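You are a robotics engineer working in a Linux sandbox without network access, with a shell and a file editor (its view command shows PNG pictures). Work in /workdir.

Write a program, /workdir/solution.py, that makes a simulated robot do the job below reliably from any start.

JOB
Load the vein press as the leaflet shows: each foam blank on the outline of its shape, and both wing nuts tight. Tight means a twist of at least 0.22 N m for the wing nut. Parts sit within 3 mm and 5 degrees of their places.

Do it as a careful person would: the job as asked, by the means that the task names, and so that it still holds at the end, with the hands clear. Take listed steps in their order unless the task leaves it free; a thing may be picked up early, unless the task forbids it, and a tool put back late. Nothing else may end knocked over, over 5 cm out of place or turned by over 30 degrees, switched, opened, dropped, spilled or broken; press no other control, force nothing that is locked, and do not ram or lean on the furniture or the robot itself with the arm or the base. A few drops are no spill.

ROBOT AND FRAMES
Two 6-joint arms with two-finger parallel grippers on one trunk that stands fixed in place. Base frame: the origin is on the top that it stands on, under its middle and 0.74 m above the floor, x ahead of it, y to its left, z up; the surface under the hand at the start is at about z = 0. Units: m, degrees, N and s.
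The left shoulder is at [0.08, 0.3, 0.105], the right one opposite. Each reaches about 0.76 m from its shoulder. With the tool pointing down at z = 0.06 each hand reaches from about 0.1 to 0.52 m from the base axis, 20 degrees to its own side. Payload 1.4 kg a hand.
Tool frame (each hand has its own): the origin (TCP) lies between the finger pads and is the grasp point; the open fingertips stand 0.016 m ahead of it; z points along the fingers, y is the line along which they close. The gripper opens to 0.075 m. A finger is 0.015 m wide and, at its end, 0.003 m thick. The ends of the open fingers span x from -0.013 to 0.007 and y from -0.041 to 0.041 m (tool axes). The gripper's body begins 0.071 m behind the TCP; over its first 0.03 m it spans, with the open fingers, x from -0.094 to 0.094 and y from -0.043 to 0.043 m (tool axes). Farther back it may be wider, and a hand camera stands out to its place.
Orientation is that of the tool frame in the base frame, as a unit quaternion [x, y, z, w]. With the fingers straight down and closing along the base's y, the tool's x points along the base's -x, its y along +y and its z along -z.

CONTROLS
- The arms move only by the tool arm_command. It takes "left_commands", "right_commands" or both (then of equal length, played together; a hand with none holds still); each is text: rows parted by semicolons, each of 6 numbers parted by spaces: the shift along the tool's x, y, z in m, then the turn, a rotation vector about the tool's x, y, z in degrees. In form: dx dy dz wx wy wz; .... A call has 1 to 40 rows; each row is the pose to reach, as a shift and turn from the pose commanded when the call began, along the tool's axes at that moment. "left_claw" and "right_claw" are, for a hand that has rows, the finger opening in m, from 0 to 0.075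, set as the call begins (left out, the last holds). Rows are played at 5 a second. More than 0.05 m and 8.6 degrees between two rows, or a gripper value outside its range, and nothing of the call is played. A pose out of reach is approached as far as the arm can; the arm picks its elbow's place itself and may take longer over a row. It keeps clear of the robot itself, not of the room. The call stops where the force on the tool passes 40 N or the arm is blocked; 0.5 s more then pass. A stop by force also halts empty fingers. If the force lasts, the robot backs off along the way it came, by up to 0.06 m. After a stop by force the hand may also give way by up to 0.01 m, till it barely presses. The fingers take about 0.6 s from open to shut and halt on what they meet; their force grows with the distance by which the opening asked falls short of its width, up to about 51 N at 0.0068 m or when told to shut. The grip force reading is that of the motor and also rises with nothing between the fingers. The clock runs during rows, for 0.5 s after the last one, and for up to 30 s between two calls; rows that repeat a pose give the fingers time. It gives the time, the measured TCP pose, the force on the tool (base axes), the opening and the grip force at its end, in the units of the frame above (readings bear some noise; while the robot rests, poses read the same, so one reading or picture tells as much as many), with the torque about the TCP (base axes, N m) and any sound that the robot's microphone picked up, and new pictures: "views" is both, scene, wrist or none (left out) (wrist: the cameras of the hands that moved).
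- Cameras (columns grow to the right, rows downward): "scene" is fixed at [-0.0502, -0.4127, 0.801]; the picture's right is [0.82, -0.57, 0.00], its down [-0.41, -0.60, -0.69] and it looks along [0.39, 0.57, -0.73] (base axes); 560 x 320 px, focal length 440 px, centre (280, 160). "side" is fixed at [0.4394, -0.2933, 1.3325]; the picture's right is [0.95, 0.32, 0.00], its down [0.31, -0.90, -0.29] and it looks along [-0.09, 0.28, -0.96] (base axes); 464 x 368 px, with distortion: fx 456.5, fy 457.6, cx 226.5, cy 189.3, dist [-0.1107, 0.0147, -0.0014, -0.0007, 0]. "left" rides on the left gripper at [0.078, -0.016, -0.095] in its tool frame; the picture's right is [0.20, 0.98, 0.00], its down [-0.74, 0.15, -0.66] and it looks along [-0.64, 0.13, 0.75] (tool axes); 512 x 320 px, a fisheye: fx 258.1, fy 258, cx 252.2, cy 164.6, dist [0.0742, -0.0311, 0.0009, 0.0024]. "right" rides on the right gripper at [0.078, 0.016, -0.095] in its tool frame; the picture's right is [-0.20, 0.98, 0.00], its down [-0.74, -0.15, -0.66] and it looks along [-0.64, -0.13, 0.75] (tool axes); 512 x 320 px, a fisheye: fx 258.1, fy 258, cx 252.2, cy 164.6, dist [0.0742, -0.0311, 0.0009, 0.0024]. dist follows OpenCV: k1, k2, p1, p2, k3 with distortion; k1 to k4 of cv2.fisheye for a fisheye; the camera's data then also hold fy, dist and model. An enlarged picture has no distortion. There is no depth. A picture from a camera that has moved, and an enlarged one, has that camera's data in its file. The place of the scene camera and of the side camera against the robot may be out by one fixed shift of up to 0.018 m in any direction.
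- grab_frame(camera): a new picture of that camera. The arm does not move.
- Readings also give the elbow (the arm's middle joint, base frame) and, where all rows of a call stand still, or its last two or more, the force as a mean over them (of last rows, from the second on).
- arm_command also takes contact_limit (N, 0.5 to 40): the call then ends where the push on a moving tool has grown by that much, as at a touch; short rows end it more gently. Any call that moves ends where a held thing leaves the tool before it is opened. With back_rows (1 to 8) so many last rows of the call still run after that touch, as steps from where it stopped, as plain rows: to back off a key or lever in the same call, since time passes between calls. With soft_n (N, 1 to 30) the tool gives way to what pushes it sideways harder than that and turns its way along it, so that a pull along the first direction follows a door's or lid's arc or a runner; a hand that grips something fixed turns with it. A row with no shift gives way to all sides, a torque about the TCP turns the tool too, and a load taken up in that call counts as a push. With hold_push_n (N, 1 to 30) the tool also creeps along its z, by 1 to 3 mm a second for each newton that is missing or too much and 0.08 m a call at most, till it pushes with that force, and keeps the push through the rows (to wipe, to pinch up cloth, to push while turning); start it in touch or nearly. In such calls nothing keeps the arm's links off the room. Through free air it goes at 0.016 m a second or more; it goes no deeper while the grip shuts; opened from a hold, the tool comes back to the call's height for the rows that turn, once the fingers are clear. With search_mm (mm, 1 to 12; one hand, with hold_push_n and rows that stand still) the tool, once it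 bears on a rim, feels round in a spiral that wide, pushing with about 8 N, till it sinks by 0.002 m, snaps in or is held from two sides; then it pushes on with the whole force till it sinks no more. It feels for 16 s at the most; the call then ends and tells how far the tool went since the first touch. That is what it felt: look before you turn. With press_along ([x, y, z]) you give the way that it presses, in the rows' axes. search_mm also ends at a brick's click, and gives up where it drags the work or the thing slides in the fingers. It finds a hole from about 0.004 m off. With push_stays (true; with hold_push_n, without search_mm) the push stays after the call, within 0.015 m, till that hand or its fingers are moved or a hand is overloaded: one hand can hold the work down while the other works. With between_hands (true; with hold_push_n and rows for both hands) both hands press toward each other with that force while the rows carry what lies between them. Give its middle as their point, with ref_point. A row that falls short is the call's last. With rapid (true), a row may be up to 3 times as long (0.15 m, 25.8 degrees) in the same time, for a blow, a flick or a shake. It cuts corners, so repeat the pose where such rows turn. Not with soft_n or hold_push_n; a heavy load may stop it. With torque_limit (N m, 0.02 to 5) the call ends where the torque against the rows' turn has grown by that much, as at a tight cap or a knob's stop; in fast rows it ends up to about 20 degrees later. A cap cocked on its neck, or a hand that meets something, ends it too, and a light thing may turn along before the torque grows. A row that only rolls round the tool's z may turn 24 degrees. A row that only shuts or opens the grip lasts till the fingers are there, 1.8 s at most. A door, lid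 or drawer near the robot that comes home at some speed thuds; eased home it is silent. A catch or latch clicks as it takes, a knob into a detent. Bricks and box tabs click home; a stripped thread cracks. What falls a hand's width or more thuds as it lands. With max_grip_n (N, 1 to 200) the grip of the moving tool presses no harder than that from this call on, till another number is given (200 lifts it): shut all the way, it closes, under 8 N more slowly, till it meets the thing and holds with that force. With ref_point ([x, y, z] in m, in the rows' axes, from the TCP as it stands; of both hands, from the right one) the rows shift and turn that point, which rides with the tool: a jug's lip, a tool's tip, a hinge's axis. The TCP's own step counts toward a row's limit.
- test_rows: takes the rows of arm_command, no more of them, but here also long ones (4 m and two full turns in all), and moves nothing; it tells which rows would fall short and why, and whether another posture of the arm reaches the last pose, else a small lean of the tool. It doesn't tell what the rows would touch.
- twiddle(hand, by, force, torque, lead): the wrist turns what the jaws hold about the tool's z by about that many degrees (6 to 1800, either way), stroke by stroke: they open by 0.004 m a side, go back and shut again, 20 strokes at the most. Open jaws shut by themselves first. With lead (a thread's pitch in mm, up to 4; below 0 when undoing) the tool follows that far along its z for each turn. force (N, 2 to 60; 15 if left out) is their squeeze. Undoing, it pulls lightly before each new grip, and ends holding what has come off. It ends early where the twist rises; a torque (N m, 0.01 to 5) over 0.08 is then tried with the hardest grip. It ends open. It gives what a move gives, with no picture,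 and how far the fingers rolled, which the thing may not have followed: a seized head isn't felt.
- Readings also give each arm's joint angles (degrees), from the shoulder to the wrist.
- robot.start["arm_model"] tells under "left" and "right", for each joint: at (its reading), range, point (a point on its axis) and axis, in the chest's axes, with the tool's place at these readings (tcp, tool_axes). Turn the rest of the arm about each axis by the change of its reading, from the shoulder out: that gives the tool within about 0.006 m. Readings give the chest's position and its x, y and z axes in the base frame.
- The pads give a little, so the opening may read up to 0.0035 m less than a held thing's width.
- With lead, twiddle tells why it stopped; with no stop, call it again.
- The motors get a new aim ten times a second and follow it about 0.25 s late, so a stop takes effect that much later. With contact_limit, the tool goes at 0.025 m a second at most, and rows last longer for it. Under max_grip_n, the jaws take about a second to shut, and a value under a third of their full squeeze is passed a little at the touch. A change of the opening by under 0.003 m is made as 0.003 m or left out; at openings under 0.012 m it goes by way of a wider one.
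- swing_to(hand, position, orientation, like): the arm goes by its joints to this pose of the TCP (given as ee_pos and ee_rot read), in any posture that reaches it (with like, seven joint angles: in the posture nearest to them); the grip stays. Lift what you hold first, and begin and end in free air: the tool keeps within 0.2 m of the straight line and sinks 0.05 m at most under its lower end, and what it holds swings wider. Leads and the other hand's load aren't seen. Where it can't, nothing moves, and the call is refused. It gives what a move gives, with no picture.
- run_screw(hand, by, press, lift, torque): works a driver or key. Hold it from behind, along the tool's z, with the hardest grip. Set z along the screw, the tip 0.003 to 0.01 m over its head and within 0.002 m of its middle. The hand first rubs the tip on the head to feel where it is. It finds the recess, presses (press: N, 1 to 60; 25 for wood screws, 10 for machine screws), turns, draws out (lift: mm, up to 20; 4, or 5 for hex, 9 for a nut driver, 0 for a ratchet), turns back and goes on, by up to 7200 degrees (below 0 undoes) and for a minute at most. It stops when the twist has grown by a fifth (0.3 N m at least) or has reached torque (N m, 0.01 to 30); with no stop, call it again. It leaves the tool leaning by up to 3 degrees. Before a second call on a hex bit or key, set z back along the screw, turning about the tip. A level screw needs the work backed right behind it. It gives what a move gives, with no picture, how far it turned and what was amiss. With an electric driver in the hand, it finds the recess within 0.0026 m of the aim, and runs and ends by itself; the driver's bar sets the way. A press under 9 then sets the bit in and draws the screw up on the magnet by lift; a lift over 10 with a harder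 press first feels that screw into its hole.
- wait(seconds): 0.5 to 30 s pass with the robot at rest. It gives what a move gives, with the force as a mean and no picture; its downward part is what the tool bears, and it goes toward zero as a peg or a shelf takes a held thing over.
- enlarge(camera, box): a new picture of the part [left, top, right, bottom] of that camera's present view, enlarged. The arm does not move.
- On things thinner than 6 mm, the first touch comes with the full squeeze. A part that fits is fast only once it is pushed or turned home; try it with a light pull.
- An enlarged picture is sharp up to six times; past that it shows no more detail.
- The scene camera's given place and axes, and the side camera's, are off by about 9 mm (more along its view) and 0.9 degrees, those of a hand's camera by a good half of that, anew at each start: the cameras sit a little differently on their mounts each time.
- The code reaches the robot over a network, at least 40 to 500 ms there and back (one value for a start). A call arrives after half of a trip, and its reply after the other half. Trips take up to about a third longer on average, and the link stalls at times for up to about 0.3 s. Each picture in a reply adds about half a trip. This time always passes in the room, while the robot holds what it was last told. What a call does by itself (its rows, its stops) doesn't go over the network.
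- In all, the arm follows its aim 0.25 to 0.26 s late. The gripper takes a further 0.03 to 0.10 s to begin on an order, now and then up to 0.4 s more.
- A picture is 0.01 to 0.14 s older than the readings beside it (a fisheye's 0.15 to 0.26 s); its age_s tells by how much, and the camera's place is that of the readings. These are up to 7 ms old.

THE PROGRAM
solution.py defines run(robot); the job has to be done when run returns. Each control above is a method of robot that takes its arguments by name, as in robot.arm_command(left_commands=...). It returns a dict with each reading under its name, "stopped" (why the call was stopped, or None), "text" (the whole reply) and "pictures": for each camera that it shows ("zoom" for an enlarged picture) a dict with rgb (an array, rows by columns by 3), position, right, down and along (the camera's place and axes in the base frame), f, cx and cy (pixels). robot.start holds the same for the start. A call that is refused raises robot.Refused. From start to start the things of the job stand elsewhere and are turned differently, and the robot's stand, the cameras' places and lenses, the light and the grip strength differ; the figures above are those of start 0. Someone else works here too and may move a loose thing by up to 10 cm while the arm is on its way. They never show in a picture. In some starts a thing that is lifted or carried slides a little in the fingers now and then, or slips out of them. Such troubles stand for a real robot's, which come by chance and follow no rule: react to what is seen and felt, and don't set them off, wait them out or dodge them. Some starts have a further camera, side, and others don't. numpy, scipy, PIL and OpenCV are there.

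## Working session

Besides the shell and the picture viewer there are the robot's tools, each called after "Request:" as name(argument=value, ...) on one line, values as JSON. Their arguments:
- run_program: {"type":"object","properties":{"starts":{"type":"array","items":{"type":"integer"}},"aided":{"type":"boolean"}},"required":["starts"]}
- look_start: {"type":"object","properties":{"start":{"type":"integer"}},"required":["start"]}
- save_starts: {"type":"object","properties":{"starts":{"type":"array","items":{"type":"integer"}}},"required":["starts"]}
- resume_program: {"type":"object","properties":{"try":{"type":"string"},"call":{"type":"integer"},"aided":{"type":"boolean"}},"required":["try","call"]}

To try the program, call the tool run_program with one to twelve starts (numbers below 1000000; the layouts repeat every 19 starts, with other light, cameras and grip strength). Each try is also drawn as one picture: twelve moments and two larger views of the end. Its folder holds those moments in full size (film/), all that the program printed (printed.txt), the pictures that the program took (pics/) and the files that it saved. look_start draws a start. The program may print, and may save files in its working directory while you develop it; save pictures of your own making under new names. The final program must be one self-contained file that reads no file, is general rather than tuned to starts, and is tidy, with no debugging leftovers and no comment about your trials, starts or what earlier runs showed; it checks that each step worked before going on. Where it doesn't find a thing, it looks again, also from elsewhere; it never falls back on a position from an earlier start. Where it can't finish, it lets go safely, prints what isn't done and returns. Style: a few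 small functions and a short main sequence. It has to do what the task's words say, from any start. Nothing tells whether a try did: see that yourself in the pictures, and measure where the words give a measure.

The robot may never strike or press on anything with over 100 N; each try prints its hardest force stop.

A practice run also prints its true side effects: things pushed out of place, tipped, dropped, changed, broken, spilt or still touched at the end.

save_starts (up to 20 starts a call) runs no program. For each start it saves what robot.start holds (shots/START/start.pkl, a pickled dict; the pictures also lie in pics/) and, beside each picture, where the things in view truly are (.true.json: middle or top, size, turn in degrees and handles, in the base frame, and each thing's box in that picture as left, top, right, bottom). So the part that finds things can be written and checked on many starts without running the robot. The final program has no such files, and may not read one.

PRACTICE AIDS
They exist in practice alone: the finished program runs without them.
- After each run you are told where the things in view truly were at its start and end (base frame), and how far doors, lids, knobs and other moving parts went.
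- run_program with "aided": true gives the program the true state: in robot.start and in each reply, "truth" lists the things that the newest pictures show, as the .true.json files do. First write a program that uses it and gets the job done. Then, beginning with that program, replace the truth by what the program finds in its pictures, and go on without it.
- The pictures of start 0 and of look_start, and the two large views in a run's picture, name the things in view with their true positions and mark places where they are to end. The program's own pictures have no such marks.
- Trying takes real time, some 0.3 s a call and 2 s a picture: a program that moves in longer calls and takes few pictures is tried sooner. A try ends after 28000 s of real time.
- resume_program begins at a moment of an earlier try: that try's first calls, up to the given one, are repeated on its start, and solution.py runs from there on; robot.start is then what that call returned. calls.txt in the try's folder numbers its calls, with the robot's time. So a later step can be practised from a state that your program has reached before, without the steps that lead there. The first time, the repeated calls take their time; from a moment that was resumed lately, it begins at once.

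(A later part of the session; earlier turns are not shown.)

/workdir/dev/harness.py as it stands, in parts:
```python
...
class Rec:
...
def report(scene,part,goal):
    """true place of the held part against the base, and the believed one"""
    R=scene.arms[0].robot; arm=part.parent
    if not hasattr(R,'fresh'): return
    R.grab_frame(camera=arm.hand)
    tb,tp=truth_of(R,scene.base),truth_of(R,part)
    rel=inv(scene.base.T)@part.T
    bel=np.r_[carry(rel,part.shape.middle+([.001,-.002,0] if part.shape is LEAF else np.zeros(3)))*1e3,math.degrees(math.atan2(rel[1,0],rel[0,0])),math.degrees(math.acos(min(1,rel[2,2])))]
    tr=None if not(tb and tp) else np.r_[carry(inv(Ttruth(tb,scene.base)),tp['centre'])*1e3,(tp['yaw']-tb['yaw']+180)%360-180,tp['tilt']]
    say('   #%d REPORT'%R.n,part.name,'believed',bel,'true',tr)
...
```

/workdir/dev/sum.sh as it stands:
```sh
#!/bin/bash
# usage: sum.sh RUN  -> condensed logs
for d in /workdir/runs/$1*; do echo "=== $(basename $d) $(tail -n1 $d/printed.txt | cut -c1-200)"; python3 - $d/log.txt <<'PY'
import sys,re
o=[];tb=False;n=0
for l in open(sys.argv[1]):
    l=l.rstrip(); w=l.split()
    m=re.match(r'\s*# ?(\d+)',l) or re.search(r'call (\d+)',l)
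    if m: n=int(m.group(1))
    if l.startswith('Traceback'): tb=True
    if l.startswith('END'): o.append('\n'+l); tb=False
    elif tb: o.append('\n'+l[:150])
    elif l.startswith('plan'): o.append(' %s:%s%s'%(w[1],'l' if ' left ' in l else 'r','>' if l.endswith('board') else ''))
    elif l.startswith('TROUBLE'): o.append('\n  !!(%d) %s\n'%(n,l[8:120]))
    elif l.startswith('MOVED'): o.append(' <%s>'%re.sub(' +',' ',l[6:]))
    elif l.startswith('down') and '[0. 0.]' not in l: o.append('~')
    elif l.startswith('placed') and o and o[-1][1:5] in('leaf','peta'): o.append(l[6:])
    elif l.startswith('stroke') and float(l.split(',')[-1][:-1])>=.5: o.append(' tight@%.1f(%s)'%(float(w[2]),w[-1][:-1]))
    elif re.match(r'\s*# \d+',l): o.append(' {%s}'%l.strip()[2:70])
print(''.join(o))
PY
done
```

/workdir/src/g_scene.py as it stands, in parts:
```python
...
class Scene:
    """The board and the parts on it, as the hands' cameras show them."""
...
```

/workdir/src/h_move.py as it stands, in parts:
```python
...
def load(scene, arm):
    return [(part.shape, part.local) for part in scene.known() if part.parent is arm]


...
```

Request:
run_program(starts=[20,22,23,25], aided=true)

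```text
start 20: the program crashed; ended at 0 s after 0 calls; force stops 0; side effects: none; picture: runs/036_start20/film.png
truly, at the start (base frame, m): press base middle [0.33, 0.1, 0.056], turned -90.0 degrees; teal mould middle [0.355, 0.315, 0.016], turned -90.0 degrees; foam leaf blank middle [0.363, -0.071, 0.019], turned -90.0 degrees; cream mould middle [0.45, 0.315, 0.016], turned -90.0 degrees; foam petal blank middle [0.275, -0.07, 0.019], turned -90.0 degrees; blue mould middle [0.196, 0.202, 0.015], turned 113.0 degrees; clamp bar middle [0.455, 0.1, 0.016], turned -90.0 degrees; thick washer middle [0.462, -0.068, 0.014], turned 139.0 degrees; thick washer middle [0.397, 0.154, 0.014], turned 14.0 degrees; wing nut middle [0.438, -0.212, 0.018], turned -106.0 degrees; wing nut middle [0.209, -0.064, 0.018], turned -64.0 degrees; red plug middle [0.376, -0.409, 0.007], turned -90.0 degrees; red plug middle [0.376, -0.481, 0.007], turned -90.0 degrees; press work board middle [0.35, 0.1, 0.009], turned -90.0 degrees; red lead middle [0.267, -0.445, 0.003]; vein press leaflet middle [0.621, 0.13, 0.133], turned -91.0 degrees
truly, at the end (base frame, m): press base middle [0.33, 0.1, 0.056], turned -90.0 degrees; teal mould middle [0.355, 0.315, 0.016], turned -90.0 degrees; foam leaf blank middle [0.363, -0.071, 0.019], turned -90.0 degrees; cream mould middle [0.45, 0.315, 0.016], turned -90.0 degrees; foam petal blank middle [0.275, -0.07, 0.019], turned -90.0 degrees; blue mould middle [0.196, 0.202, 0.015], turned 113.0 degrees; clamp bar middle [0.455, 0.1, 0.016], turned -90.0 degrees; thick washer middle [0.462, -0.068, 0.014], turned 139.0 degrees; thick washer middle [0.397, 0.154, 0.014], turned 14.0 degrees; wing nut middle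 [0.438, -0.212, 0.018], turned -106.0 degrees; wing nut middle [0.209, -0.064, 0.018], turned -64.0 degrees; red plug middle [0.376, -0.409, 0.007], turned -90.0 degrees; red plug middle [0.376, -0.481, 0.007], turned -90.0 degrees; press work board middle [0.35, 0.1, 0.009], turned -90.0 degrees; red lead middle [0.267, -0.445, 0.003]; vein press leaflet middle [0.621, 0.13, 0.133], turned -91.0 degrees
Traceback (most recent call last):
  File "/workdir/dev/harness.py", line 114, in full
    R=Rec(robot); t0=time.time()
  File "/workdir/dev/harness.py", line 18, in __init__
    def __init__(s,robot): s.r=robot;s.start=robot.start;s.Refused=robot.Refused;s.n=0;s.truth={};s.t=0;s.log=[];s.note(robot.start)
                                                                                                                 ~~~~~~^^^^^^^^^^^^^
  File "/workdir/dev/harness.py", line 22, in note
    s.fresh=o['truth']; held=[p.name.split()[0] for p in getattr(s,'parts',[]) if isinstance(p.parent,Arm)]
                                                         ~~~~~~~^^^^^^^^^^^^^^
TypeError: 'function' object is not iterable

start 22: the program crashed; ended at 0 s after 0 calls; force stops 0; side effects: none; picture: runs/036_start22/film.png
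truly, at the start (base frame, m): press base middle [0.287, 0.142, 0.056], turned 96.0 degrees; teal mould middle [0.305, 0.365, 0.016], turned -90.0 degrees; foam leaf blank middle [0.313, -0.021, 0.019], turned -90.0 degrees; cream mould middle [0.4, 0.365, 0.016], turned -90.0 degrees; foam petal blank middle [0.225, -0.02, 0.019], turned -90.0 degrees; blue mould middle [0.21, 0.414, 0.016], turned -74.0 degrees; clamp bar middle [0.405, 0.15, 0.016], turned -90.0 degrees; thick washer middle [0.38, -0.027, 0.014], turned -10.0 degrees; thick washer middle [0.364, 0.035, 0.014], turned -16.0 degrees; wing nut middle [0.139, -0.014, 0.008], turned 13.0 degrees; wing nut middle [0.313, -0.132, 0.018], turned 171.0 degrees; red plug middle [0.326, -0.359, 0.007], turned -90.0 degrees; press work board middle [0.3, 0.15, 0.009], turned -90.0 degrees; vein press leaflet middle [0.563, 0.119, 0.133], turned -90.0 degrees; red plug middle [0.326, -0.431, 0.007], turned -90.0 degrees; red lead middle [0.217, -0.395, 0.003]
truly, at the end (base frame, m): press base middle [0.287, 0.142, 0.056], turned 96.0 degrees; teal mould middle [0.305, 0.365, 0.016], turned -90.0 degrees; foam leaf blank middle [0.313, -0.021, 0.019], turned -90.0 degrees; cream mould middle [0.4, 0.365, 0.016], turned -90.0 degrees; foam petal blank middle [0.225, -0.02, 0.019], turned -90.0 degrees; blue mould middle [0.21, 0.414, 0.016], turned -74.0 degrees; clamp bar middle [0.405, 0.15, 0.016], turned -90.0 degrees; thick washer middle [0.38, -0.027, 0.014], turned -10.0 degrees; thick washer middle [0.364, 0.035, 0.014], turned -16.0 degrees; wing nut middle [0.139, -0.014, 0.008], turned 13.0 degrees; wing nut middle [0.313, -0.132, 0.018], turned 171.0 degrees; red plug middle [0.326, -0.359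, 0.007], turned -90.0 degrees; press work board middle [0.3, 0.15, 0.009], turned -90.0 degrees; vein press leaflet middle [0.563, 0.119, 0.133], turned -90.0 degrees; red plug middle [0.326, -0.431, 0.007], turned -90.0 degrees; red lead middle [0.217, -0.395, 0.003]
Traceback (most recent call last):
  File "/workdir/dev/harness.py", line 114, in full
    R=Rec(robot); t0=time.time()
  File "/workdir/dev/harness.py", line 18, in __init__
    def __init__(s,robot): s.r=robot;s.start=robot.start;s.Refused=robot.Refused;s.n=0;s.truth={};s.t=0;s.log=[];s.note(robot.start)
                                                                                                                 ~~~~~~^^^^^^^^^^^^^
  File "/workdir/dev/harness.py", line 22, in note
    s.fresh=o['truth']; held=[p.name.split()[0] for p in getattr(s,'parts',[]) if isinstance(p.parent,Arm)]
                                                         ~~~~~~~^^^^^^^^^^^^^^
TypeError: 'function' object is not iterable

start 23: the program crashed; ended at 0 s after 0 calls; force stops 0; side effects: none; picture: runs/036_start23/film.png
truly, at the start (base frame, m): press base middle [0.33, 0.2, 0.056], turned -90.0 degrees; teal mould middle [0.355, 0.415, 0.016], turned -90.0 degrees; foam leaf blank middle [0.363, 0.029, 0.019], turned -90.0 degrees; cream mould middle [0.45, 0.415, 0.016], turned -90.0 degrees; foam petal blank middle [0.275, 0.03, 0.019], turned -90.0 degrees; blue mould middle [0.248, 0.447, 0.016], turned 83.0 degrees; clamp bar middle [0.429, 0.217, 0.016], turned -70.0 degrees; thick washer middle [0.475, 0.066, 0.014], turned 60.0 degrees; thick washer middle [0.45, -0.015, 0.014], turned 90.0 degrees; wing nut middle [0.439, -0.091, 0.018], turned -150.0 degrees; wing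 nut middle [0.207, 0.174, 0.018], turned -135.0 degrees; red plug middle [0.376, -0.309, 0.007], turned -90.0 degrees; red plug middle [0.376, -0.381, 0.007], turned -90.0 degrees; press work board middle [0.35, 0.2, 0.009], turned -90.0 degrees; red lead middle [0.267, -0.345, 0.003]; white plug middle [0.376, -0.458, 0.007], turned -90.0 degrees
truly, at the end (base frame, m): press base middle [0.33, 0.2, 0.056], turned -90.0 degrees; teal mould middle [0.355, 0.415, 0.016], turned -90.0 degrees; foam leaf blank middle [0.363, 0.029, 0.019], turned -90.0 degrees; cream mould middle [0.45, 0.415, 0.016], turned -90.0 degrees; foam petal blank middle [0.275, 0.03, 0.019], turned -90.0 degrees; blue mould middle [0.248, 0.447, 0.016], turned 83.0 degrees; clamp bar middle [0.429, 0.217, 0.016], turned -70.0 degrees; thick washer middle [0.475, 0.066, 0.014], turned 60.0 degrees; thick washer middle [0.45, -0.015, 0.014], turned 90.0 degrees; wing nut middle [0.439, -0.091, 0.018], turned -150.0 degrees; wing nut middle [0.207, 0.174, 0.018], turned -135.0 degrees; red plug middle [0.376, -0.309, 0.007], turned -90.0 degrees; red plug middle [0.376, -0.381, 0.007], turned -90.0 degrees; press work board middle [0.35, 0.2, 0.009], turned -90.0 degrees; red lead middle [0.267, -0.345, 0.003]; white plug middle [0.376, -0.458, 0.007], turned -90.0 degrees
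Traceback (most recent call last):
  File "/workdir/dev/harness.py", line 114, in full
    R=Rec(robot); t0=time.time()
  File "/workdir/dev/harness.py", line 18, in __init__
    def __init__(s,robot): s.r=robot;s.start=robot.start;s.Refused=robot.Refused;s.n=0;s.truth={};s.t=0;s.log=[];s.note(robot.start)
                                                                                                                 ~~~~~~^^^^^^^^^^^^^
  File "/workdir/dev/harness.py", line 22, in note
    s.fresh=o['truth']; held=[p.name.split()[0] for p in getattr(s,'parts',[]) if isinstance(p.parent,Arm)]
                                                         ~~~~~~~^^^^^^^^^^^^^^
TypeError: 'function' object is not iterable

start 25: the program crashed; ended at 0 s after 0 calls; force stops 0; side effects: none; picture: runs/036_start25/film.png
truly, at the start (base frame, m): press base middle [0.28, 0.2, 0.056], turned -90.0 degrees; teal mould middle [0.305, 0.415, 0.016], turned -90.0 degrees; foam leaf blank middle [0.313, 0.029, 0.019], turned -90.0 degrees; cream mould middle [0.4, 0.415, 0.016], turned -90.0 degrees; foam petal blank middle [0.225, 0.03, 0.019], turned -90.0 degrees; blue mould middle [0.163, 0.475, 0.016], turned -170.0 degrees; clamp bar middle [0.375, 0.231, 0.016], turned -90.0 degrees; thick washer middle [0.42, 0.26, 0.014], turned 117.0 degrees; thick washer middle [0.424, 0.158, 0.014], turned -61.0 degrees; wing nut middle [0.154, 0.123, 0.018], turned 40.0 degrees; wing nut middle [0.163, 0.189, 0.018], turned 88.0 degrees; red plug middle [0.326, -0.309, 0.007], turned -90.0 degrees; vein press leaflet middle [0.557, 0.226, 0.133], turned -89.0 degrees; press work board middle [0.3, 0.2, 0.009], turned -90.0 degrees; red plug middle [0.326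, -0.381, 0.007], turned -90.0 degrees; red lead middle [0.217, -0.345, 0.003]
truly, at the end (base frame, m): press base middle [0.28, 0.2, 0.056], turned -90.0 degrees; teal mould middle [0.305, 0.415, 0.016], turned -90.0 degrees; foam leaf blank middle [0.313, 0.029, 0.019], turned -90.0 degrees; cream mould middle [0.4, 0.415, 0.016], turned -90.0 degrees; foam petal blank middle [0.225, 0.03, 0.019], turned -90.0 degrees; blue mould middle [0.163, 0.475, 0.016], turned -170.0 degrees; clamp bar middle [0.375, 0.231, 0.016], turned -90.0 degrees; thick washer middle [0.42, 0.26, 0.014], turned 117.0 degrees; thick washer middle [0.424, 0.158, 0.014], turned -61.0 degrees; wing nut middle [0.154, 0.123, 0.018], turned 40.0 degrees; wing nut middle [0.163, 0.189, 0.018], turned 88.0 degrees; red plug middle [0.326, -0.309, 0.007], turned -90.0 degrees; vein press leaflet middle [0.557, 0.226, 0.133], turned -89.0 degrees; press work board middle [0.3, 0.2, 0.009], turned -90.0 degrees; red plug middle [0.326, -0.381, 0.007], turned -90.0 degrees; red lead middle [0.217, -0.345, 0.003]
Traceback (most recent call last):
  File "/workdir/dev/harness.py", line 114, in full
    R=Rec(robot); t0=time.time()
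  File "/workdir/dev/harness.py", line 18, in __init__
    def __init__(s,robot): s.r=robot;s.start=robot.start;s.Refused=robot.Refused;s.n=0;s.truth={};s.t=0;s.log=[];s.note(robot.start)
                                                                                                                 ~~~~~~^^^^^^^^^^^^^
  File "/workdir/dev/harness.py", line 22, in note
    s.fresh=o['truth']; held=[p.name.split()[0] for p in getattr(s,'parts',[]) if isinstance(p.parent,Arm)]
                                                         ~~~~~~~^^^^^^^^^^^^^^
TypeError: 'function' object is not iterable
```

```bash
cd /workdir; dev/sum.sh 036
```

```text
=== 036_start20 TypeError: 'function' object is not iterable

=== 036_start22 TypeError: 'function' object is not iterable

=== 036_start23 TypeError: 'function' object is not iterable

=== 036_start25 TypeError: 'function' object is not iterable
```

```bash
cd /workdir; sed -i "s/s.n=0;s.truth={};/s.n=0;s.parts=[];s.fresh=[];s.truth={};/; s/    if not hasattr(R,'fresh'): return/    if not R.fresh: return/" dev/harness.py; cd dev; python3 - <<'EOF'
from off4 import *
R=Rec(type('X',(),dict(start=pickle.load(open('/workdir/shots/1/start.pkl','rb')),Refused=Exception))()); S=Scene(R); print('ok')
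EOF
```

```text
Traceback (most recent call last):
  File "<stdin>", line 1, in <module>
  File "/workdir/dev/off4.py", line 2, in <module>
    from harness import *
ModuleNotFoundError: No module named 'harness'
```

Request:
run_program(starts=[23], aided=true)

```text
start 23: the program ran to its end; ended at 1630 s after 715 calls; force stops 0; side effects: none; picture: runs/037_start23/film.png
truly, at the start (base frame, m): press base middle [0.33, 0.2, 0.056], turned -90.0 degrees; teal mould middle [0.355, 0.415, 0.016], turned -90.0 degrees; foam leaf blank middle [0.363, 0.029, 0.019], turned -90.0 degrees; cream mould middle [0.45, 0.415, 0.016], turned -90.0 degrees; foam petal blank middle [0.275, 0.03, 0.019], turned -90.0 degrees; blue mould middle [0.248, 0.447, 0.016], turned 83.0 degrees; clamp bar middle [0.429, 0.217, 0.016], turned -70.0 degrees; thick washer middle [0.475, 0.066, 0.014], turned 60.0 degrees; thick washer middle [0.45, -0.015, 0.014], turned 90.0 degrees; wing nut middle [0.439, -0.091, 0.018], turned -150.0 degrees; wing nut middle [0.207, 0.174, 0.018], turned -135.0 degrees; red plug middle [0.376, -0.309, 0.007], turned -90.0 degrees; red plug middle [0.376, -0.381, 0.007], turned -90.0 degrees; press work board middle [0.35, 0.2, 0.009], turned -90.0 degrees; red lead middle [0.267, -0.345, 0.003]; white plug middle [0.376, -0.458, 0.007], turned -90.0 degrees
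truly, at the end (base frame, m): press base middle [0.33, 0.2, 0.056], turned -90.0 degrees; teal mould middle [0.329, 0.2, 0.03], turned -90.0 degrees; foam leaf blank middle [0.328, 0.199, 0.039], turned -90.0 degrees; cream mould middle [0.33, 0.2, 0.047], turned -90.0 degrees; foam petal blank middle [0.33, 0.199, 0.055], turned -90.0 degrees; blue mould middle [0.33, 0.199, 0.064], turned -90.0 degrees; clamp bar middle [0.33, 0.2, 0.078], turned -90.0 degrees; thick washer middle [0.33, 0.27, 0.089], turned 65.0 degrees; thick washer middle [0.33, 0.13, 0.089], turned 99.0 degrees; wing nut middle [0.33, 0.27, 0.106], turned 163.0 degrees; wing nut middle [0.208, 0.176, 0.017], turned -135.0 degrees; press work board middle [0.35, 0.2, 0.009], turned -90.0 degrees; red lead middle [0.267, -0.345, 0.003]; red plug middle [0.376, -0.381, 0.007], turned -90.0 degrees; red plug middle [0.376, -0.309, 0.007], turned -90.0 degrees; white plug middle [0.376, -0.458, 0.007], turned -90.0 degrees
CRASH RuntimeError: too many troubles
```

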